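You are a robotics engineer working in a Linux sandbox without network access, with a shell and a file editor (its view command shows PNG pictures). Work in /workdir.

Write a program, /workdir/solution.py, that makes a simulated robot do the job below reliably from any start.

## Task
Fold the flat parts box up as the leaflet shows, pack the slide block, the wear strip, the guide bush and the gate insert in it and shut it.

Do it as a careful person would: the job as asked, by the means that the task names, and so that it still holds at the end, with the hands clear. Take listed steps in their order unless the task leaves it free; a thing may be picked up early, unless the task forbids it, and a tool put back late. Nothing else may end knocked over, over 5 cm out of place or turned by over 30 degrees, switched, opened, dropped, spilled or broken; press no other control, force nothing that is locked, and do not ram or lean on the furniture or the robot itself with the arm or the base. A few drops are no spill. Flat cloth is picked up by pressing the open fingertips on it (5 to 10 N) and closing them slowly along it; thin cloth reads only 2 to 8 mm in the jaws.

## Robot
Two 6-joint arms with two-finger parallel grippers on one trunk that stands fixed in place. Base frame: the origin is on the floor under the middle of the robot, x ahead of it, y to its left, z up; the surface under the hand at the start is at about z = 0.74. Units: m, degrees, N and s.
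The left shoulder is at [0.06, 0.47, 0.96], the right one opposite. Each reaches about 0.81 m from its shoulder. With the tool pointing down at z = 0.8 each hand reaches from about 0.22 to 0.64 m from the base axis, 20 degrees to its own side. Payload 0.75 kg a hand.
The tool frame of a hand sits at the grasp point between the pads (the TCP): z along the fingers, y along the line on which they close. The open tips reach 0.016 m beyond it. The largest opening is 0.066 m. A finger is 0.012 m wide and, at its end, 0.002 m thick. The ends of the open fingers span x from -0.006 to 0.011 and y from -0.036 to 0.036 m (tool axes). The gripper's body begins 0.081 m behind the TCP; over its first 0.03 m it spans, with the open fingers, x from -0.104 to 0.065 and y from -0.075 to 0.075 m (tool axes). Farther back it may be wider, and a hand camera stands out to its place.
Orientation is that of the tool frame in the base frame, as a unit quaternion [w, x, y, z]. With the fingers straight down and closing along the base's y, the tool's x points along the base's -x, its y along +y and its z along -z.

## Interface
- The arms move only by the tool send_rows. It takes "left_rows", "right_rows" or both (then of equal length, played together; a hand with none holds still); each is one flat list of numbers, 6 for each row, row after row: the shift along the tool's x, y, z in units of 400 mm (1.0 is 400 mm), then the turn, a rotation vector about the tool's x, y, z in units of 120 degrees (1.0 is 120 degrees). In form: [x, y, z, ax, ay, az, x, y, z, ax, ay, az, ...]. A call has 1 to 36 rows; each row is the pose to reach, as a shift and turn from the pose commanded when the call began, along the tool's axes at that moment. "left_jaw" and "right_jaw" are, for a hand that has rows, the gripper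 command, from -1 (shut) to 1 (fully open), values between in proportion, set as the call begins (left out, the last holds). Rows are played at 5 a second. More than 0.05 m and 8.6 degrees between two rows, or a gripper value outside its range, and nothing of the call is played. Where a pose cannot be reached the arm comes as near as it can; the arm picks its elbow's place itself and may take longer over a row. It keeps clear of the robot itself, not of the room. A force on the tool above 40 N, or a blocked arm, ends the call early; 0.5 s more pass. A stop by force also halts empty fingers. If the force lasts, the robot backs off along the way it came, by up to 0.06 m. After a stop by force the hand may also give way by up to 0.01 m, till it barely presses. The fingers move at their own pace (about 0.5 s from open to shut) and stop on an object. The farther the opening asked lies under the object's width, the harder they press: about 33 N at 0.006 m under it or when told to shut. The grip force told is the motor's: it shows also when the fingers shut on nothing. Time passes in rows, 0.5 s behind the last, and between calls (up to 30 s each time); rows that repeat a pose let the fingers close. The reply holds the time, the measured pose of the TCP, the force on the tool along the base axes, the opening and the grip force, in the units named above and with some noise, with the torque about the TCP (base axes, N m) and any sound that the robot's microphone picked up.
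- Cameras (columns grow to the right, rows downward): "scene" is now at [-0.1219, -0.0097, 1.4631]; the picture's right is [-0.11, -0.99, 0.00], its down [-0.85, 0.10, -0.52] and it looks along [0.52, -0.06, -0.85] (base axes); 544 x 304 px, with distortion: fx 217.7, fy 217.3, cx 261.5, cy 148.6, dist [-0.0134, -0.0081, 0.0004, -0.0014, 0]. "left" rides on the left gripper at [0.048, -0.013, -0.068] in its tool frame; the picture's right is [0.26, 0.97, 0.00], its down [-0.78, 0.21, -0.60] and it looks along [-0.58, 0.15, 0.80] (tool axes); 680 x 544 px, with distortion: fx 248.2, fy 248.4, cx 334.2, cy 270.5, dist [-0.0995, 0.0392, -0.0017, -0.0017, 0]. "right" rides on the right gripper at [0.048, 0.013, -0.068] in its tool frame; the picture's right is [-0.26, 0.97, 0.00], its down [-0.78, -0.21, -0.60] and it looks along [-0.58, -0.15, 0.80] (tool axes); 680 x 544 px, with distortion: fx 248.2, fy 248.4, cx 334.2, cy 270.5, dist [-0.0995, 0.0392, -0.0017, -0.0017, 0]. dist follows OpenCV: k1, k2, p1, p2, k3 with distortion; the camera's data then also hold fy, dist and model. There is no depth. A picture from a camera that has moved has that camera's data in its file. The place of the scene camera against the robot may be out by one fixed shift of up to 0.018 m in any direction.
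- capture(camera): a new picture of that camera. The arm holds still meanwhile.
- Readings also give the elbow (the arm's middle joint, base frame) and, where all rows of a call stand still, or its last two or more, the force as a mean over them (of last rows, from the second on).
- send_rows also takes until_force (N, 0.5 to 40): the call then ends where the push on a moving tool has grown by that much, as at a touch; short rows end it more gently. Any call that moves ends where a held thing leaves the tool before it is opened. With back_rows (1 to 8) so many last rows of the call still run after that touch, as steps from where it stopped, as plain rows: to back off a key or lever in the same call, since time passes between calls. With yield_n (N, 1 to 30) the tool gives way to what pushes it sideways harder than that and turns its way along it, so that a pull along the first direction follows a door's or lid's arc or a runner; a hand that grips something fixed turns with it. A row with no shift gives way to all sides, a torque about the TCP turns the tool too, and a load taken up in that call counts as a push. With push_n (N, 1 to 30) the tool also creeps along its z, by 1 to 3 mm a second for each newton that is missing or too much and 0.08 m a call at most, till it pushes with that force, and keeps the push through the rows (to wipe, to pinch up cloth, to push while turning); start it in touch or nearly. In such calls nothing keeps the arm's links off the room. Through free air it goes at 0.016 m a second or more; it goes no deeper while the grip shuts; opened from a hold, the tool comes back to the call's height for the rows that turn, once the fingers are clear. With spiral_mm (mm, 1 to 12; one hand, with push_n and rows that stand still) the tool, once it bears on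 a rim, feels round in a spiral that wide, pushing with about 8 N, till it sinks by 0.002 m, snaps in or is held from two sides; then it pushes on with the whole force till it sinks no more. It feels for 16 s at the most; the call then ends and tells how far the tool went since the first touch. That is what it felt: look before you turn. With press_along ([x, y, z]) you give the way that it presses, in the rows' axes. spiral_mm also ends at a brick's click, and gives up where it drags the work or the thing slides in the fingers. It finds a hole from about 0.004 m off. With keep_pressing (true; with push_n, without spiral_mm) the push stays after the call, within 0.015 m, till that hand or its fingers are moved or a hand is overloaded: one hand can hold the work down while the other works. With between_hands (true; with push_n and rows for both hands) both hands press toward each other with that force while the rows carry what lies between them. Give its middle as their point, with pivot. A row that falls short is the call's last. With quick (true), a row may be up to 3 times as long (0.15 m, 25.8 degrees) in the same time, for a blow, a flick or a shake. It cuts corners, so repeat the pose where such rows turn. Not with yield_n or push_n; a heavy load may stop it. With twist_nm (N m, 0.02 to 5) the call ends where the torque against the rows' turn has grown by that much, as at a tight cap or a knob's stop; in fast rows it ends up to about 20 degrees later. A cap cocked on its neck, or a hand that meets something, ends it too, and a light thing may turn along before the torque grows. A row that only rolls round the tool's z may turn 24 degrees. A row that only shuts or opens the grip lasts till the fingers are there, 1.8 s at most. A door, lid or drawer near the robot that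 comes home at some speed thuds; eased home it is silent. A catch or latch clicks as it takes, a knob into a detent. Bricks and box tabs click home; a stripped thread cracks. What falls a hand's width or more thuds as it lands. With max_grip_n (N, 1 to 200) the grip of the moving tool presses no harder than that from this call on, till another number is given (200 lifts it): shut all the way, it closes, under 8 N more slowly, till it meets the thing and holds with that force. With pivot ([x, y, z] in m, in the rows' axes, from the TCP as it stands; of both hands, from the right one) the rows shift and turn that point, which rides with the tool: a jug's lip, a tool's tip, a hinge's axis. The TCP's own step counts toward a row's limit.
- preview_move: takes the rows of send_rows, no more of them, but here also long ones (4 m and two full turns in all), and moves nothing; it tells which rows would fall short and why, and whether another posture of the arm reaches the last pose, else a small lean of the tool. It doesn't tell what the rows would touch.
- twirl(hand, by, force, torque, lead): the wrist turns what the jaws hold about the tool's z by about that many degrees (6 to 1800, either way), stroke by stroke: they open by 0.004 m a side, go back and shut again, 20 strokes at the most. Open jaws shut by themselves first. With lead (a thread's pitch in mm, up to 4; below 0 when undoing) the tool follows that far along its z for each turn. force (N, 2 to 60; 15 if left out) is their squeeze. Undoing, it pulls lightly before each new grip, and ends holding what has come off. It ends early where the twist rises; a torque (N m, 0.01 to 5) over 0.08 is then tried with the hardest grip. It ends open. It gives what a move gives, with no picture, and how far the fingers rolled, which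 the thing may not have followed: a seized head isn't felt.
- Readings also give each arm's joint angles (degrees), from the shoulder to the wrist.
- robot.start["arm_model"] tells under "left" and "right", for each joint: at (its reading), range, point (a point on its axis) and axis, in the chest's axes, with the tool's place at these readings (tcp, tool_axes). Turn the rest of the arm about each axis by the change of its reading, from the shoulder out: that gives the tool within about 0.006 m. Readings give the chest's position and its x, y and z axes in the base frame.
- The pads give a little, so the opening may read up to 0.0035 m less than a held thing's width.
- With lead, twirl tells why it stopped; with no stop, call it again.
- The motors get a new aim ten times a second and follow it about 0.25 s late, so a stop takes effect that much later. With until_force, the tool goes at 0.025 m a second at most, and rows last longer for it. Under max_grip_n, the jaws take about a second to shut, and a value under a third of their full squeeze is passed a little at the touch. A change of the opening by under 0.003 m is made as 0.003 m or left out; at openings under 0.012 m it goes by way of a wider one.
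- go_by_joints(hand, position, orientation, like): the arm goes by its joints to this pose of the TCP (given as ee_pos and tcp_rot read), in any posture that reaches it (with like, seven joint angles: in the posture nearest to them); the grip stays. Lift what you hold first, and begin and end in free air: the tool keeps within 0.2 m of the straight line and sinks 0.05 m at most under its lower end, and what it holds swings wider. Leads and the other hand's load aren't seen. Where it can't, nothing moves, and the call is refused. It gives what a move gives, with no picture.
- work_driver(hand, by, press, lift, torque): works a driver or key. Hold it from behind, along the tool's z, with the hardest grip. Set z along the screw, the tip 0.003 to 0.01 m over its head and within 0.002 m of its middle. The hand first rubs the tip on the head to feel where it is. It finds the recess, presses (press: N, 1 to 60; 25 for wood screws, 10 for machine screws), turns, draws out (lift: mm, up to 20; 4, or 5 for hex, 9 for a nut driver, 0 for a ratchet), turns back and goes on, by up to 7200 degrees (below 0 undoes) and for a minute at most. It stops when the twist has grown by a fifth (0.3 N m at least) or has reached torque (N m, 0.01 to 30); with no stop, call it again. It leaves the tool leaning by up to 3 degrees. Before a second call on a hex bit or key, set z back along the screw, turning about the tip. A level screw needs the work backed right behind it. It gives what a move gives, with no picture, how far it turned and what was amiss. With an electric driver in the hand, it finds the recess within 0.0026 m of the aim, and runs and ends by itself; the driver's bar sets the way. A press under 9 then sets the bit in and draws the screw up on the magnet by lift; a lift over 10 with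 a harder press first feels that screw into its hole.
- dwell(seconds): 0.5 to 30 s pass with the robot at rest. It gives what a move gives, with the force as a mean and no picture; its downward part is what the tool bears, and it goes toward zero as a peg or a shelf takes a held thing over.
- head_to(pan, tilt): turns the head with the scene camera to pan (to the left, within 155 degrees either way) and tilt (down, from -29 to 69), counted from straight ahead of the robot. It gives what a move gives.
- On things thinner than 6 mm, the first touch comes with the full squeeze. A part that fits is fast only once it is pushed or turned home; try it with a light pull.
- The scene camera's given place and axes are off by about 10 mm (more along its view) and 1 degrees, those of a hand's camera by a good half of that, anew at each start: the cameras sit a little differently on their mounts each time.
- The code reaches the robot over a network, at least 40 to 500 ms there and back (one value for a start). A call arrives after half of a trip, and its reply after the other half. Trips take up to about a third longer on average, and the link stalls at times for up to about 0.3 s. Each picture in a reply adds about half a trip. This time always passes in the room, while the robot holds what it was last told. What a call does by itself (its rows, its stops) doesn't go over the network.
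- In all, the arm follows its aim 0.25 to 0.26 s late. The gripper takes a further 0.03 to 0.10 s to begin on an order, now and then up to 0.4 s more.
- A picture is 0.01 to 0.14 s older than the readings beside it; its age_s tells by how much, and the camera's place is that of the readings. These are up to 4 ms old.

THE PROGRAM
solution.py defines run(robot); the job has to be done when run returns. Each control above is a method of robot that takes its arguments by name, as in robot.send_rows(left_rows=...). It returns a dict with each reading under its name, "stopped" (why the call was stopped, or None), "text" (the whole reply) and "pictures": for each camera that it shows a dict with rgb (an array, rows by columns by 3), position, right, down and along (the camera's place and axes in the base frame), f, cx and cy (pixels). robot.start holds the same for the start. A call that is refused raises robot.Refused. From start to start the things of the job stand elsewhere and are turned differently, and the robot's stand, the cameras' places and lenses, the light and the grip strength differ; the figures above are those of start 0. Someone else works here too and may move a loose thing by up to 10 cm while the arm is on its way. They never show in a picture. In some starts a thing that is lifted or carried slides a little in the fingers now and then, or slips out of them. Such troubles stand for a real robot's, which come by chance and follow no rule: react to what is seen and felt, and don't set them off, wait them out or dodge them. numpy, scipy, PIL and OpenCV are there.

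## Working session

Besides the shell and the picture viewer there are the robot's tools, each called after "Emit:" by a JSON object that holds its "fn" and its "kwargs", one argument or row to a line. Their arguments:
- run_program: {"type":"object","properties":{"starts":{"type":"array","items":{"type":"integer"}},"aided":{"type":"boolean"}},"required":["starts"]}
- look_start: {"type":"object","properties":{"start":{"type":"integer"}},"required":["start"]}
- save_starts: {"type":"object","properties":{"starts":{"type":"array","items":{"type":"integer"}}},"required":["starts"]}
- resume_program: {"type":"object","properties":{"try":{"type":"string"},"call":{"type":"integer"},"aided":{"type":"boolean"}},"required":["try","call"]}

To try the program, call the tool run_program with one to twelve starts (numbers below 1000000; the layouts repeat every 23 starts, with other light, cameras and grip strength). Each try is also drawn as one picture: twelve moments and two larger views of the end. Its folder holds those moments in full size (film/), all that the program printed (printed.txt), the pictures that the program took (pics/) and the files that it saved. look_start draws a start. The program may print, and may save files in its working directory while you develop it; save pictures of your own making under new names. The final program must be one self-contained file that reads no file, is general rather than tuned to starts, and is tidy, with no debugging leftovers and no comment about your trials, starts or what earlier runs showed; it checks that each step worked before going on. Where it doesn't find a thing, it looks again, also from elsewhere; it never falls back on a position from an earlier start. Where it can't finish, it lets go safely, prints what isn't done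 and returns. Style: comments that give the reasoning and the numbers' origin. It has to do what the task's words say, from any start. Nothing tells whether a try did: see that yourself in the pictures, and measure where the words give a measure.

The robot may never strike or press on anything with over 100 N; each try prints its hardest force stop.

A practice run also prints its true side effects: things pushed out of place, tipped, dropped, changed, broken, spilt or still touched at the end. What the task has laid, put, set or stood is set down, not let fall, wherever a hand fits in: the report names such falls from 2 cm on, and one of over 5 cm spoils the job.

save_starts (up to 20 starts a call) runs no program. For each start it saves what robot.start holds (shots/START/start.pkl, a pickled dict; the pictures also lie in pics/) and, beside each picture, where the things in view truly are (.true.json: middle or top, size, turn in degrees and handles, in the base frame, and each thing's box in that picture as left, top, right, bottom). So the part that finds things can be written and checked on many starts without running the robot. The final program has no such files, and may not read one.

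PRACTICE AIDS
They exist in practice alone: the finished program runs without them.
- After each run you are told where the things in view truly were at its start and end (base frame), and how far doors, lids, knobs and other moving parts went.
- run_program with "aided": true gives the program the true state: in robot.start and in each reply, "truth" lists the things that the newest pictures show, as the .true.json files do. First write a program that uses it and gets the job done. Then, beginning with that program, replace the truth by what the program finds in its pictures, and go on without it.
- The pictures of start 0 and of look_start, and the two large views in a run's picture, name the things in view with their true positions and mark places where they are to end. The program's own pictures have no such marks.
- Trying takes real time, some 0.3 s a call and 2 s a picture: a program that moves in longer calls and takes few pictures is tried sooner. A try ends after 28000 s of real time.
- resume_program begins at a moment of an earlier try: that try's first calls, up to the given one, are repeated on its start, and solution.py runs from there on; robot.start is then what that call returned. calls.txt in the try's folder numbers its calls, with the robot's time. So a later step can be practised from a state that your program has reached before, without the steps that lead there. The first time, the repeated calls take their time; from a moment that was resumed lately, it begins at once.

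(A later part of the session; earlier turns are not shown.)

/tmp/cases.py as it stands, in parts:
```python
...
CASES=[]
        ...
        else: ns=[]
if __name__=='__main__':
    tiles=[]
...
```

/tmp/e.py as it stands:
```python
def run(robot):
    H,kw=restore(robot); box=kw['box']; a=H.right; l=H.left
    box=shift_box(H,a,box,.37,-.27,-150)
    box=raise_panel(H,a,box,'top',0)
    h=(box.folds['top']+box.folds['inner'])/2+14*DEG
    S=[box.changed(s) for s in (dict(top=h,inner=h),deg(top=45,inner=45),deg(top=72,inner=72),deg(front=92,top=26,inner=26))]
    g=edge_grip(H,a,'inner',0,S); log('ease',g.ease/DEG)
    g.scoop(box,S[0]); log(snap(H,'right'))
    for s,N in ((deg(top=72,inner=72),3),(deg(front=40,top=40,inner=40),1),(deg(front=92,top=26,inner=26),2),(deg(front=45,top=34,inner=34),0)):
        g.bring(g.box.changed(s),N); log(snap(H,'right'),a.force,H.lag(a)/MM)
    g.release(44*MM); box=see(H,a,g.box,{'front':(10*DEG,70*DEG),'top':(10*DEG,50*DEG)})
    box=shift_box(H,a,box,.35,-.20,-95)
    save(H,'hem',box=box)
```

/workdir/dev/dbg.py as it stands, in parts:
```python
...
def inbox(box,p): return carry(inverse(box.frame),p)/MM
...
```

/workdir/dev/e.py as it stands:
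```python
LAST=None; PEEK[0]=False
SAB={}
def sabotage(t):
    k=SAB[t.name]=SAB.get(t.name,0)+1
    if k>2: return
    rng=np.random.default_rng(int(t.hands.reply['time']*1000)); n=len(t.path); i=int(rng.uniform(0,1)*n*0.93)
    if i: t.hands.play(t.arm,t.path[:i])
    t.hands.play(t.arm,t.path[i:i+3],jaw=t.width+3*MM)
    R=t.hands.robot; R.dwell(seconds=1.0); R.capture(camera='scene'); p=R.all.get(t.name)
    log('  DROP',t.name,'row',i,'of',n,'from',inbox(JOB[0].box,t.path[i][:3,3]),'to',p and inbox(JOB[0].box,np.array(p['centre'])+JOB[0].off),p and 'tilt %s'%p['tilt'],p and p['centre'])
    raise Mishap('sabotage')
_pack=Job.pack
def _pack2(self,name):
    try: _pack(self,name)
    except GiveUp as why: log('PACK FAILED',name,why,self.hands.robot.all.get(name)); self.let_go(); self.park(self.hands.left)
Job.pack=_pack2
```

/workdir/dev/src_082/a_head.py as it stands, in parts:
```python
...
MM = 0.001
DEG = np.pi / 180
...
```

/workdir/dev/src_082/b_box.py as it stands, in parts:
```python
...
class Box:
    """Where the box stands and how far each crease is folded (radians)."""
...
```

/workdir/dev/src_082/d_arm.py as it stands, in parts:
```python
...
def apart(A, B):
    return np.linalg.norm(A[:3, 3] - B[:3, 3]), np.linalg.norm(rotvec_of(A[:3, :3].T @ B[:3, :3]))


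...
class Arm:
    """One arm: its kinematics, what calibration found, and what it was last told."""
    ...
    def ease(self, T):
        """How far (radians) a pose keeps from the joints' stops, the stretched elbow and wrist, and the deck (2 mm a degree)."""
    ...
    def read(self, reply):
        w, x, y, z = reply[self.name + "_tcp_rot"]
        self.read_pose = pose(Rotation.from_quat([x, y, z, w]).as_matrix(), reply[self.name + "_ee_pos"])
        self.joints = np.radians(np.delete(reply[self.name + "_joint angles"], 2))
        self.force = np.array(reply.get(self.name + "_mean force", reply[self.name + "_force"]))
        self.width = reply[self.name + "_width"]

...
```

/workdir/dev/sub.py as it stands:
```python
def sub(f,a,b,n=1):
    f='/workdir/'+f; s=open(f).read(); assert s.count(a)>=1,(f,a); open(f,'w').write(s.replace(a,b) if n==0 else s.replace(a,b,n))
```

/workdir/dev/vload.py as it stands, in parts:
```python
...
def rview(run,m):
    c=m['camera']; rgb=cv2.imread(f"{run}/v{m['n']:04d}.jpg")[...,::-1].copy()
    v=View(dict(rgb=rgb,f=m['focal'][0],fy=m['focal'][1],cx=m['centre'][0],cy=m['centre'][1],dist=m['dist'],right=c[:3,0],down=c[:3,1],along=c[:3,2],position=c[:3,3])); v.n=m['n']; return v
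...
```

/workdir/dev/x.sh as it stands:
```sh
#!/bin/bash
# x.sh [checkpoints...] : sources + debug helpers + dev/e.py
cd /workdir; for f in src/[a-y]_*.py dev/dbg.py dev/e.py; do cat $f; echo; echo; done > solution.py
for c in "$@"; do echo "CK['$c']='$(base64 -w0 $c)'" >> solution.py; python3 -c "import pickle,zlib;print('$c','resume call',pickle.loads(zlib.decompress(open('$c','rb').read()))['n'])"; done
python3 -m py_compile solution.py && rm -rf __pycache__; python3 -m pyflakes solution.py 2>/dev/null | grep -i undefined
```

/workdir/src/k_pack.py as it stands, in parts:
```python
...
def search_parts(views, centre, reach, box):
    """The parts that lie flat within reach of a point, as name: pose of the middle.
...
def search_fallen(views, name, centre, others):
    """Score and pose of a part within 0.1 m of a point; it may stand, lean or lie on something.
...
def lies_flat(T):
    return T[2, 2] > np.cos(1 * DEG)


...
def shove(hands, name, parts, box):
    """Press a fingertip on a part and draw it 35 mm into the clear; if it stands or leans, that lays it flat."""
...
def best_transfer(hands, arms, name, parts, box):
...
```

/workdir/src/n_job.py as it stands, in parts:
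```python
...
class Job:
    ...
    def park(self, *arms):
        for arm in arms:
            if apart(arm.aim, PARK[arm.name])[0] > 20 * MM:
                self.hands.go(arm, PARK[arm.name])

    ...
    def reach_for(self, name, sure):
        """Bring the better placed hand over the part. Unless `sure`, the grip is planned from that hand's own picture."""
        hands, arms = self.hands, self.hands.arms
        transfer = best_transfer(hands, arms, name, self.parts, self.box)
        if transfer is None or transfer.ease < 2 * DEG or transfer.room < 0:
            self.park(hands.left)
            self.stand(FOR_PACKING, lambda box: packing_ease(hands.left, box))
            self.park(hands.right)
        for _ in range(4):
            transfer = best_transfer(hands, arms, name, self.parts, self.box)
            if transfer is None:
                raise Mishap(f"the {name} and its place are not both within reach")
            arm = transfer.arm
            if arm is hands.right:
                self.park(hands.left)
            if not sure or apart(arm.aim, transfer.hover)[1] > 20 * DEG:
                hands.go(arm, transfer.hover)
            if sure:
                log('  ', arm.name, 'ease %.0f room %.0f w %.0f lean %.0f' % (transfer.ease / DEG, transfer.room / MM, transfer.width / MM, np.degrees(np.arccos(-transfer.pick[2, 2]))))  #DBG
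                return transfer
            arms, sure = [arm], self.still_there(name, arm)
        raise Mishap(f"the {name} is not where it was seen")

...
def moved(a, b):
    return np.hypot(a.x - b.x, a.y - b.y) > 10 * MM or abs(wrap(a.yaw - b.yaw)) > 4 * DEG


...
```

```bash
cd /workdir && python3 - <<'E'
exec(open('/workdir/dev/sub.py').read())
sub('src/n_job.py','''        hands, arms = self.hands, self.hands.arms
        transfer = best_transfer''','''        hands, arms, box = self.hands, self.hands.arms, self.box
        transfer = best_transfer''')
sub('src/n_job.py','''            self.park(hands.right)
        for _ in range(4):
            transfer = best_transfer''','''            self.park(hands.right)
            sure = sure and not moved(box, self.box)
        for _ in range(4):
            transfer = best_transfer''')
sub('src/n_job.py','''            if not sure or apart(arm.aim, transfer.hover)[1] > 20 * DEG:
''','''            if not sure or np.greater(apart(arm.aim, transfer.hover), (60 * MM, 20 * DEG)).any():
''')
sub('src/n_job.py','''f"the {name} and its place are not both within reach")''','''f"there is no way to take the {name} to its place")''')
E
cat > /tmp/mock2.py <<'E'
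src=open('/tmp/cases.py').read().replace("__name__=='__main__'","False"); exec(src)
import zlib
class H: pass
log=print
for k in map(int,sys.argv[1].split(',')):
    c=CASES[k]; d=pickle.loads(zlib.decompress(open(c['run']+'/step13.ck','rb').read()))
    h=H(); h.left,h.right=h.arms=Arm('left'),Arm('right')
    for a,v in zip(h.arms,d['arms']): vars(a).update(v)
    h.go=lambda a,T: print('   go',T[:3,3]/MM,'ease %.0f'%(a.ease(T)/DEG),'lean %.0f'%np.degrees(np.arccos(-T[2,2]))); h.move=lambda a,*P,**k: setattr(a,'aim',P[-1]); h.settle=lambda a:0
    vs=[rview(c['run'],m) for m in c['ms']]; box=Box(**c['ms'][-1]['box']); centre=c['p']+[0.03,0.02,0]; parts={}
    for v in vs: parts.update({n:T for n,T in search_parts([v],centre,0.12,box).items() if n!=c['name']})
    print(k,c['name'],c['t']['tilt'],c['p']/MM,'in box',inbox(box,c['p']))
    s,T=search_fallen(vs,c['name'],centre,list(parts.values())); parts[c['name']]=T
    if lies_flat(T):
        t=best_transfer(h,h.arms,c['name'],parts,box); print('   transfer',t and (t.arm.name,t.ease/DEG,t.room/MM,t.width/MM))
    else:
        h.left.lag=lambda:np.array([0,0,-1.]); log=lambda *a: None if 'press' in a[0] else print(*a); shove(h,c['name'],parts,box)
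    sys.stdout.flush()
E
export OMP_NUM_THREADS=1; (timeout 570 python3 /tmp/mock2.py 0,1,2,7,10,12,18 > /tmp/o0 2>&1 & timeout 570 python3 /tmp/mock2.py 4,5,6,14,15,17,21 > /tmp/o1 2>&1; wait); cat /tmp/o0 /tmp/o1
```

```text
0 wear strip 90 [382.8  39.5 766. ] in box [-107.8 -104.5   26. ]
  fallen 0.74 [384.6  43.7 765.8] tilt 76
  shove [381.8  41.7 779.3] [-32.9 -12.    0. ] merit 20.0
   go [381.8  38.5 905.3] ease 29 lean 0
1 gate insert 180 [453.8 -49.5 748. ] in box [-138.1    8.     8. ]
  fallen 0.78 [454.  -48.1 747.7] tilt 1
   transfer ('right', np.float64(12.995215951617835), np.float64(9.498866740962445), np.float64(34.0))
2 slide block 4 [396.6 -19.5 801. ] in box [-89.5 -50.4  61. ]
  fallen 0.71 [399.2 -19.6 796.7] tilt 4
   transfer ('right', np.float64(21.943617242164468), np.float64(8.591370516761033), np.float64(32.0))
7 slide block 32 [358.1 139.4 773. ] in box [-123.6 -209.7   33. ]
  fallen 0.74 [362.  138.5 771.3] tilt 32
  shove [366.7 137.8 778.9] [  6.1 -34.5 -10.8] merit 20.0
   go [366.7 134.6 904.9] ease 47 lean 0
10 gate insert 90 [347.5 -50.7 778. ] in box [-35.3 -37.8  38. ]
  fallen 0.79 [349.3 -52.7 775. ] tilt 91
  shove [349.1 -52.5 792. ] [ 17.5 -30.3   0. ] merit 19.5
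   go [352.7 -46.1 916.6] ease 27 lean 18
12 gate insert 90 [ 296.3 -120.5  760. ] in box [ 26.8 -45.1  20. ]
  fallen 0.71 [ 301.6 -125.8  759. ] tilt 71
  shove [ 298.8 -121.1  775.1] [  6.1 -34.5   0. ] merit 11.7
   go [ 294.1 -115.7  899.7] ease 29 lean 36
18 guide bush 16 [349.9 -64.  798. ] in box [-65.8 -85.7  58. ]
  fallen 0.82 [356.1 -65.5 795.9] tilt 22
  shove [354.7 -62.5 804.3] [-26.8  22.5  -6. ] merit 19.5
   go [355.6 -60.7 930.5] ease 21 lean 18
4 slide block 3 [391. -26. 801.] in box [-85.8 -42.   61. ]
  fallen 0.73 [395.1 -25.9 796.2] tilt 4
   transfer ('right', np.float64(24.414307762103892), np.float64(9.004167049362163), np.float64(32.0))
5 gate insert 90 [309.  55. 757.] in box [ -10.4 -146.1   17. ]
  fallen 0.77 [311.2  56.1 757.3] tilt 89
  shove [311.   55.8 774.3] [17.5 30.3  0. ] merit 20.0
   go [311.   52.6 900.3] ease 41 lean 0
6 gate insert 90 [334.8   7.5 757. ] in box [-71.9 -90.4  17. ]
  fallen 0.74 [335.4   8.2 756.4] tilt 91
  shove [335.    8.4 773.4] [-17.5  30.3   0. ] merit 20.0
   go [337.1   6.  899.4] ease 29 lean 0
14 slide block 25 [413.1 -18.3 760. ] in box [-115.9  -92.5   20. ]
  fallen 0.67 [409.7 -20.  761.1] tilt 22
  shove [411.9 -22.6 769.4] [35.   0.  -6.7] merit 19.5
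   go [409.4 -21.4 895.5] ease 27 lean 18
15 guide bush 90 [367.1   3.7 758. ] in box [-84.5 -94.6  18. ]
  fallen 0.72 [366.1   2.5 757. ] tilt 90
  shove [366.3   2.7 775. ] [-17.5  30.3   0. ] merit 20.0
   go [366.3  -0.5 901. ] ease 22 lean 0
17 slide block 90 [346.9 -53.  768. ] in box [ -27.  -104.9   28. ]
  fallen 0.84 [357.6 -55.6 763.9] tilt 91
  shove [352.2 -53.8 778.9] [-26.8 -22.5   0. ] merit 19.5
   go [353.  -52.  905.1] ease 25 lean 18
21 gate insert 90 [362.2 -40.5 760. ] in box [-77.2 -22.1  20. ]
  fallen 0.76 [366.8 -41.6 758.9] tilt 92
  shove [366.  -41.4 775.9] [32.9 12.   0. ] merit 19.5
   go [359.3 -42.2 900.7] ease 26 lean 18
```

```bash
cd /workdir && dev/x.sh && cp -r src dev/src_083
```

```text
(no output)
```

Emit:
{"fn": "run_program", "kwargs": {
  "starts": [125,126,127,128,129,130,131,132,133,134,135,136],
  "aided": true
}}

```text
start 125: the program ran to its end; ended at 3280 s after 1747 calls; force stops 0; side effects: rb wear was dropped, not set down; wear strip was let fall 7 cm into its place; picture: runs/083_start125/film.png
truly, at the start (base frame, m): flat parts box middle [0.304, -0.189, 0.741], turned -120.0 degrees; slide block middle [0.443, 0.187, 0.761], turned -21.0 degrees; flat parts box inside top [0.305, -0.19, 0.743], turned -120.0 degrees; wear strip middle [0.498, 0.074, 0.76], turned -21.0 degrees; guide bush middle [0.529, 0.155, 0.761], turned -21.0 degrees; gate insert middle [0.412, 0.106, 0.76], turned -21.0 degrees; flat parts box left side middle [0.362, -0.088, 0.741], turned to 0.0 degrees (shut 90.0, open 0.0); flat parts box front wall middle [0.22, -0.14, 0.741], turned to -0.0 degrees (shut 90.0, open 0.0); flat parts box left front ear middle [0.277, -0.04, 0.741], turned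 to -0.0 degrees (shut 90.0, open 0.0); flat parts box back wall middle [0.387, -0.237, 0.741], turned to -0.0 degrees (shut 90.0, open 0.0); flat parts box left back ear middle [0.445, -0.136, 0.741], turned to 0.0 degrees (shut 90.0, open 0.0); flat parts box wall top middle [0.196, -0.127, 0.741], turned to -0.0 degrees (shut 90.0, open 0.0); flat parts box inner wall middle [0.173, -0.113, 0.741], turned to -0.0 degrees (shut 90.0, open 0.0); flat parts box right side middle [0.245, -0.289, 0.741], turned to 0.0 degrees (shut 90.0, open 0.0); grey kit board middle [0.467, 0.123, 0.746], turned -21.0 degrees; flat parts box right front ear middle [0.161, -0.24, 0.741], turned to -0.0 degrees (shut 90.0, open 0.0)
truly, at the end (base frame, m): flat parts box middle [0.341, -0.121, 0.741], turned -155.0 degrees; slide block middle [0.339, 0.046, 0.749], turned -38.0 degrees; flat parts box inside top [0.341, -0.123, 0.743], turned -155.0 degrees; wear strip middle [0.316, -0.158, 0.751], turned -65.0 degrees; guide bush middle [0.359, -0.078, 0.752], turned 47.0 degrees; gate insert middle [0.296, -0.109, 0.751], turned 24.0 degrees; flat parts box right back ear middle [0.312, -0.21, 0.766], turned to 89.5 degrees (shut 90.0, open 0.0); flat parts box back wall middle [0.371, -0.187, 0.766], turned to 87.4 degrees (shut 90.0, open 0.0); flat parts box right lid wing middle [0.264, -0.162, 0.772], turned to 90.2 degrees (shut 90.0, open 0.0); flat parts box right side middle [0.258, -0.16, 0.766], turned to 90.5 degrees (shut 90.0, open 0.0); flat parts box lid middle [0.344, -0.128, 0.79], turned to 92.8 degrees (shut 90.0, open 0.0); flat parts box left back ear middle [0.427, -0.156, 0.766], turned to 89.4 degrees (shut 90.0, open 0.0); grey kit board middle [0.473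, 0.127, 0.746], turned -22.0 degrees; flat parts box wall top middle [0.312, -0.059, 0.791], turned to 80.1 degrees (shut 90.0, open 0.0); flat parts box lid flap middle [0.315, -0.067, 0.77], turned to 86.8 degrees (shut 90.0, open 0.0)
truly, parts that move: flat parts box left side turns from 90 (shut) to 0 (open) degrees: 0 at the start, 0 to 146.5 on the way, 90.2 at the end; flat parts box front wall turns from 90 (shut) to 0 (open) degrees: -0 at the start, -1.1 to 90.6 on the way, 89.5 at the end; flat parts box left front ear turns from 90 (shut) to 0 (open) degrees: -0 at the start, -19.7 to 158.8 on the way, 89.6 at the end; flat parts box back wall turns from 90 (shut) to 0 (open) degrees: -0 at the start, -1.3 to 90.5 on the way, 87.4 at the end; flat parts box left back ear turns from 90 (shut) to 0 (open) degrees: 0 at the start, -19.8 to 157.6 on the way, 89.4 at the end; flat parts box wall top turns from 90 (shut) to 0 (open) degrees: -0 at the start, -0 to 83 on the way, 80.1 at the end; flat parts box inner wall turns from 90 (shut) to 0 (open) degrees: -0 at the start, -0 to 136.8 on the way, 99 at the end; flat parts box right side turns from 90 (shut) to 0 (open) degrees: 0 at the start, 0 to 148.4 on the way, 90.5 at the end
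mishap: sabotage
mishap: a finger has come down on something beside the slide block
mishap: a finger has come down on something beside the slide block
mishap: a finger has come down on something beside the slide block
mishap: a finger has come down on something beside the slide block
mishap: a finger has come down on something beside the slide block
mishap: a finger has come down on something beside the slide block
mishap: the jaws hold more than the slide block
mishap: a finger has come down on something beside the slide block
mishap: sabotage
mishap: sabotage
mishap: sabotage
mishap: sabotage
mishap: sabotage
mishap: sabotage
mishap: a finger has come down on something beside the gate insert
mishap: the lid has come down on a wall
The box is folded, packed and shut.

start 126: the program ran to its end; ended at 3413 s after 2037 calls; force stops 2, the hardest at 40 N; side effects: rb slide was dropped, not set down; slide block was let fall 5 cm into its place; picture: runs/083_start126/film.png
truly, at the start (base frame, m): flat parts box middle [0.382, -0.136, 0.741], turned -107.0 degrees; slide block middle [0.448, 0.199, 0.761], turned 10.0 degrees; flat parts box inside top [0.383, -0.137, 0.743], turned -107.0 degrees; wear strip middle [0.553, 0.129, 0.76], turned 10.0 degrees; guide bush middle [0.538, 0.215, 0.761], turned 10.0 degrees; gate insert middle [0.462, 0.114, 0.76], turned 10.0 degrees; flat parts box front wall middle [0.289, -0.109, 0.741], turned to -0.0 degrees (shut 90.0, open 0.0); flat parts box wall top middle [0.263, -0.101, 0.741], turned to -0.0 degrees (shut 90.0, open 0.0); flat parts box inner wall middle [0.236, -0.093, 0.741], turned to -0.0 degrees (shut 90.0, open 0.0); flat parts box left front ear middle [0.321, 0.003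, 0.741], turned to -0.0 degrees (shut 90.0, open 0.0); flat parts box left side middle [0.415, -0.025, 0.741], turned to 0.0 degrees (shut 90.0, open 0.0); flat parts box right front ear middle [0.255, -0.219, 0.741], turned to -0.0 degrees (shut 90.0, open 0.0); flat parts box right side middle [0.348, -0.248, 0.741], turned to 0.0 degrees (shut 90.0, open 0.0); flat parts box back wall middle [0.474, -0.164, 0.741], turned to -0.0 degrees (shut 90.0, open 0.0); flat parts box left back ear middle [0.506, -0.053, 0.741], turned to 0.0 degrees (shut 90.0, open 0.0); flat parts box right back ear middle [0.44, -0.275, 0.741], turned to 0.0 degrees (shut 90.0, open 0.0)
truly, at the end (base frame, m): flat parts box middle [0.308, -0.129, 0.741], turned -154.0 degrees; slide block middle [0.423, -0.107, 0.756], turned -64.0 degrees; flat parts box inside top [0.308, -0.131, 0.743], turned -154.0 degrees; wear strip middle [0.288, -0.167, 0.751], turned -64.0 degrees; guide bush middle [0.327, -0.091, 0.752], turned 9.0 degrees; gate insert middle [0.264, -0.118, 0.751], turned -63.0 degrees; flat parts box right back ear middle [0.28, -0.219, 0.766], turned to 89.6 degrees (shut 90.0, open 0.0); flat parts box back wall middle [0.34, -0.194, 0.766], turned to 87.5 degrees (shut 90.0, open 0.0); flat parts box right lid wing middle [0.231, -0.172, 0.771], turned to 88.9 degrees (shut 90.0, open 0.0); flat parts box right side middle [0.225, -0.17, 0.766], turned to 89.4 degrees (shut 90.0, open 0.0); flat parts box lid middle [0.311, -0.136, 0.789], turned to 93.6 degrees (shut 90.0, open 0.0); flat parts box left back ear middle [0.396, -0.162, 0.766], turned to 89.5 degrees (shut 90.0, open 0.0); grey kit board middle [0.501, 0.155, 0.746], turned 10.0 degrees; flat parts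 box left lid wing middle [0.388, -0.094, 0.771], turned to 89.0 degrees (shut 90.0, open 0.0); flat parts box wall top middle [0.277, -0.068, 0.791], turned to 80.0 degrees (shut 90.0, open 0.0); flat parts box left side middle [0.39, -0.089, 0.766], turned to 89.4 degrees (shut 90.0, open 0.0)
truly, parts that move: flat parts box front wall turns from 90 (shut) to 0 (open) degrees: -0 at the start, -0.8 to 90.6 on the way, 89.5 at the end; flat parts box wall top turns from 90 (shut) to 0 (open) degrees: -0 at the start, -1.2 to 80.8 on the way, 80 at the end; flat parts box inner wall turns from 90 (shut) to 0 (open) degrees: -0 at the start, -0.6 to 134.2 on the way, 99.1 at the end; flat parts box left front ear turns from 90 (shut) to 0 (open) degrees: -0 at the start, -51.8 to 160.9 on the way, 89.6 at the end; flat parts box left side turns from 90 (shut) to 0 (open) degrees: 0 at the start, 0 to 149.7 on the way, 89.4 at the end; flat parts box right front ear turns from 90 (shut) to 0 (open) degrees: -0 at the start, -24.6 to 155.5 on the way, 89.6 at the end; flat parts box right side turns from 90 (shut) to 0 (open) degrees: 0 at the start, 0 to 148.3 on the way, 89.4 at the end; flat parts box back wall turns from 90 (shut) to 0 (open) degrees: -0 at the start, -1.2 to 90.5 on the way, 87.5 at the end
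mishap: stopped in row 10 (right hand): the force on the tool passed its limit at 40 N (the readings are from after the stop); the commanded pose is now the measured one
mishap: stopped in row 7 (right hand): the held thing left the tool; the commanded pose is now the measured one
mishap: stopped in row 7 (right hand): the held thing left the tool; the commanded pose is now the measured one
mishap: stopped in row 10 (right hand): the force on the tool passed its limit at 40 N (the readings are from after the stop); the commanded pose is now the measured one
mishap: sabotage
mishap: sabotage
letting go: the right hand cannot reach [ 0.4 -0.1  0.9]
mishap: there is no way to take the slide block to its place
mishap: there is no way to take the slide block to its place
mishap: there is no way to take the slide block to its place
mishap: there is no way to take the slide block to its place
mishap: sabotage
mishap: sabotage
mishap: sabotage
mishap: sabotage
mishap: sabotage
mishap: sabotage
mishap: stopped in row 6 (right hand): the held thing left the tool; the commanded pose is now the measured one
The box is folded, packed and shut.

start 127: the program ran to its end; ended at 2782 s after 1529 calls; force stops 0; side effects: rb bush was dropped, not set down; rb gate was dropped, not set down; guide bush was let fall 8 cm into its place; gate insert was let fall 7 cm into its place; picture: runs/083_start127/film.png
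truly, at the start (base frame, m): flat parts box middle [0.294, -0.097, 0.741], turned 159.0 degrees; slide block middle [0.511, 0.241, 0.761], turned -121.0 degrees; flat parts box inside top [0.293, -0.099, 0.743], turned 159.0 degrees; wear strip middle [0.389, 0.207, 0.76], turned -121.0 degrees; guide bush middle [0.463, 0.162, 0.761], turned -121.0 degrees; gate insert middle [0.436, 0.286, 0.76], turned -121.0 degrees; flat parts box front wall middle [0.328, -0.007, 0.741], turned to -0.0 degrees (shut 90.0, open 0.0); flat parts box wall top middle [0.338, 0.019, 0.741], turned to -0.0 degrees (shut 90.0, open 0.0); flat parts box inner wall middle [0.348, 0.044, 0.741], turned to -0.0 degrees (shut 90.0, open 0.0); flat parts box left front ear middle [0.437, -0.048, 0.741], turned to -0.0 degrees (shut 90.0, open 0.0); flat parts box left side middle [0.402, -0.139, 0.741], turned to -0.0 degrees (shut 90.0, open 0.0); flat parts box right front ear middle [0.221, 0.036, 0.741], turned to -0.0 degrees (shut 90.0, open 0.0); flat parts box right side middle [0.185, -0.055, 0.741], turned to -0.0 degrees (shut 90.0, open 0.0); flat parts box back wall middle [0.259, -0.187, 0.741], turned to -0.0 degrees (shut 90.0, open 0.0); flat parts box left back ear middle [0.368, -0.228, 0.741], turned to 0.0 degrees (shut 90.0, open 0.0); grey kit board middle [0.443, 0.229, 0.746], turned -121.0 degrees
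truly, at the end (base frame, m): flat parts box middle [0.335, -0.104, 0.741], turned -154.0 degrees; slide block middle [0.38, -0.113, 0.752], turned 116.0 degrees; flat parts box inside top [0.336, -0.105, 0.743], turned -154.0 degrees; wear strip middle [0.317, -0.149, 0.751], turned -157.0 degrees; guide bush middle [0.356, -0.065, 0.752], turned 101.0 degrees; gate insert middle [0.292, -0.095, 0.751], turned 116.0 degrees; grey kit board middle [0.443, 0.229, 0.746], turned -121.0 degrees; flat parts box right back ear middle [0.308, -0.194, 0.766], turned to 89.6 degrees (shut 90.0, open 0.0); blue t-shirt middle [0.543, -0.572, 0.785], its own corners (two of the hem, then the upper outer ends) [[0.586, -0.473, 0.742], [0.568, -0.505, 0.741], [0.493, -0.467, 0.768], [0.518, -0.475, 0.744]], the middle of its top edge [0.52, -0.633, 0.815], 13% lying open; flat parts box back wall middle [0.367, -0.169, 0.766], turned to 87.5 degrees (shut 90.0, open 0.0); flat parts box right lid wing middle [0.26, -0.146, 0.771], turned to 92.3 degrees (shut 90.0, open 0.0); flat parts box right side middle [0.253, -0.144, 0.766], turned to 89.3 degrees (shut 90.0, open 0.0); flat parts box lid middle [0.338, -0.11, 0.79], turned to 93.2 degrees (shut 90.0, open 0.0); flat parts box left back ear middle [0.423, -0.137, 0.766], turned to 89.4 degrees (shut 90.0, open 0.0)
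truly, parts that move: flat parts box front wall turns from 90 (shut) to 0 (open) degrees: -0 at the start, -0.7 to 90.7 on the way, 89.5 at the end; flat parts box wall top turns from 90 (shut) to 0 (open) degrees: -0 at the start, -0 to 81.9 on the way, 80.4 at the end; flat parts box inner wall turns from 90 (shut) to 0 (open) degrees: -0 at the start, -0.2 to 134.9 on the way, 98.7 at the end; flat parts box left front ear turns from 90 (shut) to 0 (open) degrees: -0 at the start, -20.1 to 159.4 on the way, 89.6 at the end; flat parts box left side turns from 90 (shut) to 0 (open) degrees: -0 at the start, -0 to 146.2 on the way, 89.6 at the end; flat parts box right front ear turns from 90 (shut) to 0 (open) degrees: -0 at the start, -24.7 to 158.4 on the way, 89.6 at the end; flat parts box right side turns from 90 (shut) to 0 (open) degrees: -0 at the start, -0 to 148.3 on the way, 89.3 at the end; flat parts box back wall turns from 90 (shut) to 0 (open) degrees: -0 at the start, -1.4 to 90.5 on the way, 87.5 at the end
mishap: sabotage
mishap: sabotage
mishap: sabotage
mishap: sabotage
mishap: sabotage
mishap: the guide bush is not where it was seen
mishap: the guide bush is not where it was seen
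mishap: sabotage
mishap: sabotage
mishap: sabotage
mishap: the lid has come down on a wall
The box is folded, packed and shut.

start 128: the program ran to its end; ended at 3655 s after 1924 calls; force stops 1, the hardest at 40 N; side effects: none; picture: runs/083_start128/film.png
truly, at the start (base frame, m): flat parts box middle [0.348, -0.2, 0.741], turned -130.0 degrees; slide block middle [0.484, 0.074, 0.761], turned -133.0 degrees; flat parts box inside top [0.349, -0.201, 0.743], turned -130.0 degrees; wear strip middle [0.357, 0.067, 0.76], turned -133.0 degrees; guide bush middle [0.421, 0.007, 0.761], turned -133.0 degrees; gate insert middle [0.42, 0.134, 0.76], turned -133.0 degrees; flat parts box back wall middle [0.422, -0.261, 0.741], turned to -0.0 degrees (shut 90.0, open 0.0); flat parts box right back ear middle [0.347, -0.35, 0.741], turned to 0.0 degrees (shut 90.0, open 0.0); flat parts box lid middle [0.491, -0.32, 0.741], turned to 0.0 degrees (shut 90.0, open 0.0); flat parts box right side middle [0.273, -0.289, 0.741], turned to 0.0 degrees (shut 90.0, open 0.0); flat parts box right lid wing middle [0.426, -0.403, 0.741], turned to 0.0 degrees (shut 90.0, open 0.0); flat parts box left back ear middle [0.496, -0.172, 0.741], turned to 0.0 degrees (shut 90.0, open 0.0); flat parts box left lid wing middle [0.562, -0.241, 0.741], turned to 0.0 degrees (shut 90.0, open 0.0); flat parts box left side middle [0.423, -0.111, 0.741], turned to 0.0 degrees (shut 90.0, open 0.0); flat parts box front wall middle [0.274, -0.138, 0.741], turned to -0.0 degrees (shut 90.0, open 0.0); flat parts box lid flap middle [0.558, -0.375, 0.741], turned to 0.0 degrees (shut 90.0, open 0.0)
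truly, at the end (base frame, m): flat parts box middle [0.314, -0.134, 0.741], turned -155.0 degrees; slide block middle [0.358, -0.141, 0.752], turned 114.0 degrees; flat parts box inside top [0.314, -0.136, 0.743], turned -155.0 degrees; wear strip middle [0.292, -0.171, 0.751], turned -66.0 degrees; guide bush middle [0.334, -0.089, 0.752], turned -48.0 degrees; gate insert middle [0.273, -0.123, 0.751], turned 116.0 degrees; flat parts box right back ear middle [0.284, -0.223, 0.766], turned to 89.5 degrees (shut 90.0, open 0.0); flat parts box back wall middle [0.344, -0.2, 0.766], turned to 87.5 degrees (shut 90.0, open 0.0); flat parts box right lid wing middle [0.237, -0.174, 0.771], turned to 92.3 degrees (shut 90.0, open 0.0); flat parts box lid middle [0.317, -0.141, 0.789], turned to 93.4 degrees (shut 90.0, open 0.0); flat parts box right side middle [0.23, -0.173, 0.766], turned to 89.3 degrees (shut 90.0, open 0.0); flat parts box left back ear middle [0.401, -0.169, 0.766], turned to 89.4 degrees (shut 90.0, open 0.0); grey kit board middle [0.416, 0.079, 0.746], turned -133.0 degrees; flat parts box left lid wing middle [0.393, -0.102, 0.771], turned to 93.8 degrees (shut 90.0, open 0.0); flat parts box wall top middle [0.285, -0.072, 0.791], turned to 79.6 degrees (shut 90.0, open 0.0); flat parts box left side middle [0.397, -0.096, 0.766], turned to 89.8 degrees (shut 90.0, open 0.0)
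truly, parts that move: flat parts box back wall turns from 90 (shut) to 0 (open) degrees: -0 at the start, -1.3 to 90.5 on the way, 87.5 at the end; flat parts box right back ear turns from 90 (shut) to 0 (open) degrees: 0 at the start, -21.6 to 158.3 on the way, 89.5 at the end; flat parts box lid turns from 90 (shut) to 0 (open) degrees: 0 at the start, -0.5 to 93.4 on the way, 93.4 at the end; flat parts box right side turns from 90 (shut) to 0 (open) degrees: 0 at the start, 0 to 146.8 on the way, 89.3 at the end; flat parts box right lid wing turns from 90 (shut) to 0 (open) degrees: 0 at the start, 0 to 169.3 on the way, 92.3 at the end; flat parts box left back ear turns from 90 (shut) to 0 (open) degrees: 0 at the start, -25.6 to 159.4 on the way, 89.4 at the end; flat parts box left lid wing turns from 90 (shut) to 0 (open) degrees: 0 at the start, 0 to 170.6 on the way, 93.8 at the end; flat parts box left side turns from 90 (shut) to 0 (open) degrees: 0 at the start, 0 to 148.4 on the way, 89.8 at the end
mishap: stopped in row 18 (right hand): the force on the tool passed its limit at 40 N (the readings are from after the stop); the commanded pose is now the measured one
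mishap: sabotage
mishap: a finger has come down on something beside the slide block
mishap: a finger has come down on something beside the slide block
mishap: sabotage
mishap: a finger has come down on something beside the slide block
mishap: sabotage
mishap: sabotage
mishap: sabotage
mishap: stopped in row 5 (right hand): the held thing left the tool; the commanded pose is now the measured one
mishap: sabotage
mishap: a finger has come down on something beside the guide bush
mishap: a finger has come down on something beside the guide bush
mishap: a finger has come down on something beside the guide bush
mishap: sabotage
mishap: sabotage
The box is folded, packed and shut.

start 129: the program ran to its end; ended at 2052 s after 1359 calls; force stops 1, the hardest at 45 N; side effects: rb wear was dropped, not set down; rb gate was dropped, not set down; wear strip was let fall 7 cm into its place; gate insert was let fall 7 cm into its place; picture: runs/083_start129/film.png
truly, at the start (base frame, m): flat parts box middle [0.396, -0.147, 0.741], turned -107.0 degrees; slide block middle [0.434, 0.126, 0.761], turned 90.0 degrees; flat parts box inside top [0.398, -0.148, 0.743], turned -107.0 degrees; wear strip middle [0.521, 0.218, 0.76], turned 90.0 degrees; guide bush middle [0.434, 0.218, 0.761], turned 90.0 degrees; gate insert middle [0.521, 0.126, 0.76], turned 90.0 degrees; flat parts box front wall middle [0.304, -0.12, 0.741], turned to -0.0 degrees (shut 90.0, open 0.0); flat parts box right side middle [0.363, -0.259, 0.741], turned to 0.0 degrees (shut 90.0, open 0.0); flat parts box back wall middle [0.489, -0.175, 0.741], turned to -0.0 degrees (shut 90.0, open 0.0); flat parts box wall top middle [0.278, -0.112, 0.741], turned to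 -0.0 degrees (shut 90.0, open 0.0); flat parts box right front ear middle [0.27, -0.231, 0.741], turned to -0.0 degrees (shut 90.0, open 0.0); grey kit board middle [0.486, 0.171, 0.746], turned 90.0 degrees; flat parts box left side middle [0.43, -0.036, 0.741], turned to 0.0 degrees (shut 90.0, open 0.0); flat parts box right back ear middle [0.455, -0.286, 0.741], turned to 0.0 degrees (shut 90.0, open 0.0); flat parts box inner wall middle [0.251, -0.104, 0.741], turned to 0.0 degrees (shut 90.0, open 0.0); flat parts box left front ear middle [0.336, -0.008, 0.741], turned to -0.0 degrees (shut 90.0, open 0.0)
truly, at the end (base frame, m): flat parts box middle [0.331, -0.104, 0.741], turned -156.0 degrees; slide block middle [0.372, -0.113, 0.752], turned 114.0 degrees; flat parts box inside top [0.332, -0.106, 0.743], turned -156.0 degrees; wear strip middle [0.311, -0.142, 0.751], turned -65.0 degrees; guide bush middle [0.354, -0.067, 0.752], turned -113.0 degrees; gate insert middle [0.288, -0.096, 0.751], turned 113.0 degrees; flat parts box right back ear middle [0.3, -0.193, 0.766], turned to 89.7 degrees (shut 90.0, open 0.0); flat parts box back wall middle [0.361, -0.171, 0.766], turned to 87.4 degrees (shut 90.0, open 0.0); grey kit board middle [0.486, 0.171, 0.746], turned 90.0 degrees; flat parts box right lid wing middle [0.254, -0.144, 0.772], turned to 92.0 degrees (shut 90.0, open 0.0); flat parts box right side middle [0.247, -0.142, 0.766], turned to 89.2 degrees (shut 90.0, open 0.0); flat parts box lid middle [0.334, -0.111, 0.79], turned to 92.8 degrees (shut 90.0, open 0.0); flat parts box left back ear middle [0.418, -0.141, 0.766], turned to 89.7 degrees (shut 90.0, open 0.0); blue t-shirt middle [0.593, -0.622, 0.786], its own corners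 (two of the hem, then the upper outer ends) [[0.636, -0.523, 0.742], [0.617, -0.555, 0.741], [0.553, -0.524, 0.771], [0.568, -0.525, 0.744]], the middle of its top edge [0.572, -0.68, 0.819], 12% lying open
truly, parts that move: flat parts box front wall turns from 90 (shut) to 0 (open) degrees: -0 at the start, -1.1 to 90.7 on the way, 89.5 at the end; flat parts box right side turns from 90 (shut) to 0 (open) degrees: 0 at the start, 0 to 145.9 on the way, 89.2 at the end; flat parts box back wall turns from 90 (shut) to 0 (open) degrees: -0 at the start, -1.5 to 90.5 on the way, 87.4 at the end; flat parts box wall top turns from 90 (shut) to 0 (open) degrees: -0 at the start, -0 to 83.5 on the way, 78.4 at the end; flat parts box right front ear turns from 90 (shut) to 0 (open) degrees: -0 at the start, -19.4 to 158.2 on the way, 89.6 at the end; flat parts box left side turns from 90 (shut) to 0 (open) degrees: 0 at the start, 0 to 145.7 on the way, 89.2 at the end; flat parts box right back ear turns from 90 (shut) to 0 (open) degrees: 0 at the start, -19.6 to 155 on the way, 89.7 at the end; flat parts box inner wall turns from 90 (shut) to 0 (open) degrees: 0 at the start, -0.4 to 133.9 on the way, 100.6 at the end
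mishap: stopped in row 3 (right hand): the force on the tool passed its limit at 45 N (the readings are from after the stop); the commanded pose is now the measured one
mishap: sabotage
mishap: sabotage
mishap: sabotage
mishap: sabotage
mishap: sabotage
mishap: sabotage
mishap: sabotage
mishap: there is no way to take the gate insert to its place
mishap: there is no way to take the gate insert to its place
mishap: sabotage
The box is folded, packed and shut.

start 130: the program ran to its end; ended at 1957 s after 1310 calls; force stops 0; side effects: none; picture: runs/083_start130/film.png
truly, at the start (base frame, m): flat parts box middle [0.423, -0.075, 0.741], turned -166.0 degrees; slide block middle [0.492, 0.291, 0.761], turned -84.0 degrees; flat parts box inside top [0.423, -0.076, 0.743], turned -166.0 degrees; wear strip middle [0.415, 0.19, 0.76], turned -84.0 degrees; guide bush middle [0.502, 0.199, 0.761], turned -84.0 degrees; gate insert middle [0.405, 0.281, 0.76], turned -84.0 degrees; grey kit board middle [0.445, 0.24, 0.746], turned -84.0 degrees; flat parts box right front ear middle [0.287, -0.007, 0.741], turned to -0.0 degrees (shut 90.0, open 0.0); flat parts box right side middle [0.31, -0.102, 0.741], turned to 0.0 degrees (shut 90.0, open 0.0); flat parts box front wall middle [0.4, 0.019, 0.741], turned to -0.0 degrees (shut 90.0, open 0.0); flat parts box wall top middle [0.393, 0.046, 0.741], turned to -0.0 degrees (shut 90.0, open 0.0); flat parts box inner wall middle [0.387, 0.073, 0.741], turned to -0.0 degrees (shut 90.0, open 0.0); flat parts box right back ear middle [0.333, -0.195, 0.741], turned to 0.0 degrees (shut 90.0, open 0.0); flat parts box back wall middle [0.445, -0.168, 0.741], turned to -0.0 degrees (shut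 90.0, open 0.0); flat parts box left front ear middle [0.512, 0.047, 0.741], turned to -0.0 degrees (shut 90.0, open 0.0); flat parts box left side middle [0.536, -0.047, 0.741], turned to 0.0 degrees (shut 90.0, open 0.0)
truly, at the end (base frame, m): flat parts box middle [0.338, -0.117, 0.741], turned -154.0 degrees; slide block middle [0.382, -0.124, 0.752], turned 115.0 degrees; flat parts box inside top [0.339, -0.118, 0.743], turned -154.0 degrees; wear strip middle [0.319, -0.158, 0.751], turned -63.0 degrees; guide bush middle [0.358, -0.075, 0.752], turned 18.0 degrees; gate insert middle [0.295, -0.11, 0.751], turned 26.0 degrees; grey kit board middle [0.445, 0.24, 0.746], turned -84.0 degrees; flat parts box right back ear middle [0.311, -0.206, 0.766], turned to 89.5 degrees (shut 90.0, open 0.0); flat parts box back wall middle [0.37, -0.182, 0.766], turned to 87.4 degrees (shut 90.0, open 0.0); blue t-shirt middle [0.543, -0.572, 0.785], its own corners (two of the hem, then the upper outer ends) [[0.586, -0.473, 0.742], [0.568, -0.505, 0.741], [0.497, -0.469, 0.769], [0.518, -0.475, 0.744]], the middle of its top edge [0.521, -0.632, 0.817], 13% lying open; flat parts box right lid wing middle [0.263, -0.158, 0.771], turned to 92.1 degrees (shut 90.0, open 0.0); flat parts box right side middle [0.256, -0.156, 0.766], turned to 90.8 degrees (shut 90.0, open 0.0); flat parts box lid middle [0.342, -0.123, 0.79], turned to 93.1 degrees (shut 90.0, open 0.0); flat parts box left back ear middle [0.426, -0.151, 0.766], turned to 89.4 degrees (shut 90.0, open 0.0); flat parts box right front ear middle [0.253, -0.082, 0.766], turned to 89.6 degrees (shut 90.0, open 0.0); flat parts box wall top middle [0.309, -0.055, 0.791], turned to 78.1 degrees (shut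 90.0, open 0.0)
truly, parts that move: flat parts box right front ear turns from 90 (shut) to 0 (open) degrees: -0 at the start, -22.7 to 156.5 on the way, 89.6 at the end; flat parts box right side turns from 90 (shut) to 0 (open) degrees: 0 at the start, -0.1 to 147.6 on the way, 90.8 at the end; flat parts box front wall turns from 90 (shut) to 0 (open) degrees: -0 at the start, -0.2 to 90.7 on the way, 89.6 at the end; flat parts box wall top turns from 90 (shut) to 0 (open) degrees: -0 at the start, -0 to 80.6 on the way, 78.1 at the end; flat parts box inner wall turns from 90 (shut) to 0 (open) degrees: -0 at the start, -0.6 to 138.3 on the way, 100.9 at the end; flat parts box right back ear turns from 90 (shut) to 0 (open) degrees: 0 at the start, -22.9 to 156.8 on the way, 89.5 at the end; flat parts box back wall turns from 90 (shut) to 0 (open) degrees: -0 at the start, -1.6 to 90.5 on the way, 87.4 at the end; flat parts box left front ear turns from 90 (shut) to 0 (open) degrees: -0 at the start, -19.2 to 158.8 on the way, 89.6 at the end
mishap: sabotage
mishap: sabotage
mishap: sabotage
mishap: sabotage
mishap: sabotage
mishap: sabotage
mishap: sabotage
mishap: sabotage
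mishap: the lid has come down on a wall
mishap: the lid has come down on a wall
The box is folded, packed and shut.

start 131: the program ran to its end; ended at 3190 s after 1969 calls; force stops 2, the hardest at 44 N; side effects: rb wear was dropped, not set down; picture: runs/083_start131/film.png
truly, at the start (base frame, m): flat parts box middle [0.489, -0.228, 0.741], turned 142.0 degrees; slide block middle [0.517, 0.027, 0.761], turned 160.0 degrees; flat parts box inside top [0.488, -0.23, 0.743], turned 142.0 degrees; wear strip middle [0.46, 0.14, 0.76], turned 160.0 degrees; guide bush middle [0.431, 0.058, 0.761], turned 160.0 degrees; gate insert middle [0.547, 0.109, 0.76], turned 160.0 degrees; flat parts box right side middle [0.397, -0.157, 0.741], turned to 0.0 degrees (shut 90.0, open 0.0); flat parts box right back ear middle [0.338, -0.233, 0.741], turned to 0.0 degrees (shut 90.0, open 0.0); flat parts box back wall middle [0.43, -0.305, 0.741], turned to -0.0 degrees (shut 90.0, open 0.0); flat parts box right front ear middle [0.457, -0.08, 0.741], turned to -0.0 degrees (shut 90.0, open 0.0); flat parts box right lid wing middle [0.289, -0.314, 0.741], turned to 0.0 degrees (shut 90.0, open 0.0); flat parts box front wall middle [0.548, -0.152, 0.741], turned to -0.0 degrees (shut 90.0, open 0.0); flat parts box lid middle [0.374, -0.376, 0.741], turned to 0.0 degrees (shut 90.0, open 0.0); flat parts box wall top middle [0.565, -0.13, 0.741], turned to -0.0 degrees (shut 90.0, open 0.0); flat parts box left side middle [0.581, -0.3, 0.741], turned to 0.0 degrees (shut 90.0, open 0.0); flat parts box left back ear middle [0.522, -0.375, 0.741], turned to 0.0 degrees (shut 90.0, open 0.0)
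truly, at the end (base frame, m): flat parts box middle [0.357, -0.159, 0.741], turned -143.0 degrees; slide block middle [0.403, -0.155, 0.752], turned 127.0 degrees; flat parts box inside top [0.358, -0.16, 0.743], turned -143.0 degrees; wear strip middle [0.362, 0.033, 0.754], turned 104.0 degrees; guide bush middle [0.365, -0.107, 0.752], turned 173.0 degrees; gate insert middle [0.311, -0.151, 0.751], turned 127.0 degrees; flat parts box right back ear middle [0.348, -0.251, 0.765], turned to 89.5 degrees (shut 90.0, open 0.0); flat parts box right lid wing middle [0.291, -0.215, 0.769], turned to 89.5 degrees (shut 90.0, open 0.0); flat parts box right side middle [0.285, -0.214, 0.766], turned to 91.4 degrees (shut 90.0, open 0.0); flat parts box back wall middle [0.401, -0.216, 0.766], turned to 87.6 degrees (shut 90.0, open 0.0); flat parts box lid middle [0.361, -0.164, 0.788], turned to 94.8 degrees (shut 90.0, open 0.0); flat parts box left back ear middle [0.449, -0.175, 0.765], turned to 89.5 degrees (shut 90.0, open 0.0); flat parts box wall top middle [0.316, -0.104, 0.791], turned to 79.2 degrees (shut 90.0, open 0.0); flat parts box lid flap middle [0.321, -0.111, 0.765], turned to 84.9 degrees (shut 90.0, open 0.0); flat parts box inner wall middle [0.318, -0.107, 0.768], turned to 99.8 degrees (shut 90.0, open 0.0); flat parts box front wall middle [0.314, -0.101, 0.766], turned to 89.5 degrees (shut 90.0, open 0.0)
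truly, parts that move: flat parts box right side turns from 90 (shut) to 0 (open) degrees: 0 at the start, 0 to 147.3 on the way, 91.4 at the end; flat parts box right back ear turns from 90 (shut) to 0 (open) degrees: 0 at the start, -22.5 to 156 on the way, 89.5 at the end; flat parts box back wall turns from 90 (shut) to 0 (open) degrees: -0 at the start, -1.1 to 90.5 on the way, 87.6 at the end; flat parts box right front ear turns from 90 (shut) to 0 (open) degrees: -0 at the start, -22.4 to 151.4 on the way, 89.6 at the end; flat parts box right lid wing turns from 90 (shut) to 0 (open) degrees: 0 at the start, -0.1 to 169.6 on the way, 89.5 at the end; flat parts box front wall turns from 90 (shut) to 0 (open) degrees: -0 at the start, -0.6 to 90.7 on the way, 89.5 at the end; flat parts box lid turns from 90 (shut) to 0 (open) degrees: 0 at the start, -1 to 94.8 on the way, 94.8 at the end; flat parts box wall top turns from 90 (shut) to 0 (open) degrees: -0 at the start, -0.2 to 81.2 on the way, 79.2 at the end
mishap: stopped in row 10 (right hand): the force on the tool passed its limit at 40 N (the readings are from after the stop); the commanded pose is now the measured one
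mishap: stopped in row 4 (right hand): the force on the tool passed its limit at 44 N (the readings are from after the stop); the commanded pose is now the measured one
mishap: sabotage
mishap: sabotage
mishap: sabotage
mishap: there is no way to take the wear strip to its place
mishap: there is no way to take the wear strip to its place
mishap: there is no way to take the wear strip to its place
mishap: there is no way to take the wear strip to its place
mishap: a finger has come down on something beside the wear strip
mishap: a finger has come down on something beside the wear strip
mishap: the jaws hold more than the wear strip
mishap: the jaws hold more than the wear strip
mishap: sabotage
mishap: a finger has come down on something beside the guide bush
mishap: sabotage
mishap: sabotage
mishap: a finger has come down on something beside the gate insert
mishap: a finger has come down on something beside the gate insert
mishap: a finger has come down on something beside the gate insert
mishap: sabotage
mishap: the lid has come down on a wall
mishap: the lid has come down on a wall
mishap: the lid has come down on a wall
mishap: the lid has come down on a wall
The box is folded, packed and shut.

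start 132: the program ran to its end; ended at 3812 s after 2286 calls; force stops 6, the hardest at 57 N; side effects: rb slide was dropped, not set down; rb wear was dropped, not set down; slide block was let fall 5 cm into its place; wear strip was let fall 7 cm into its place; picture: runs/083_start132/film.png
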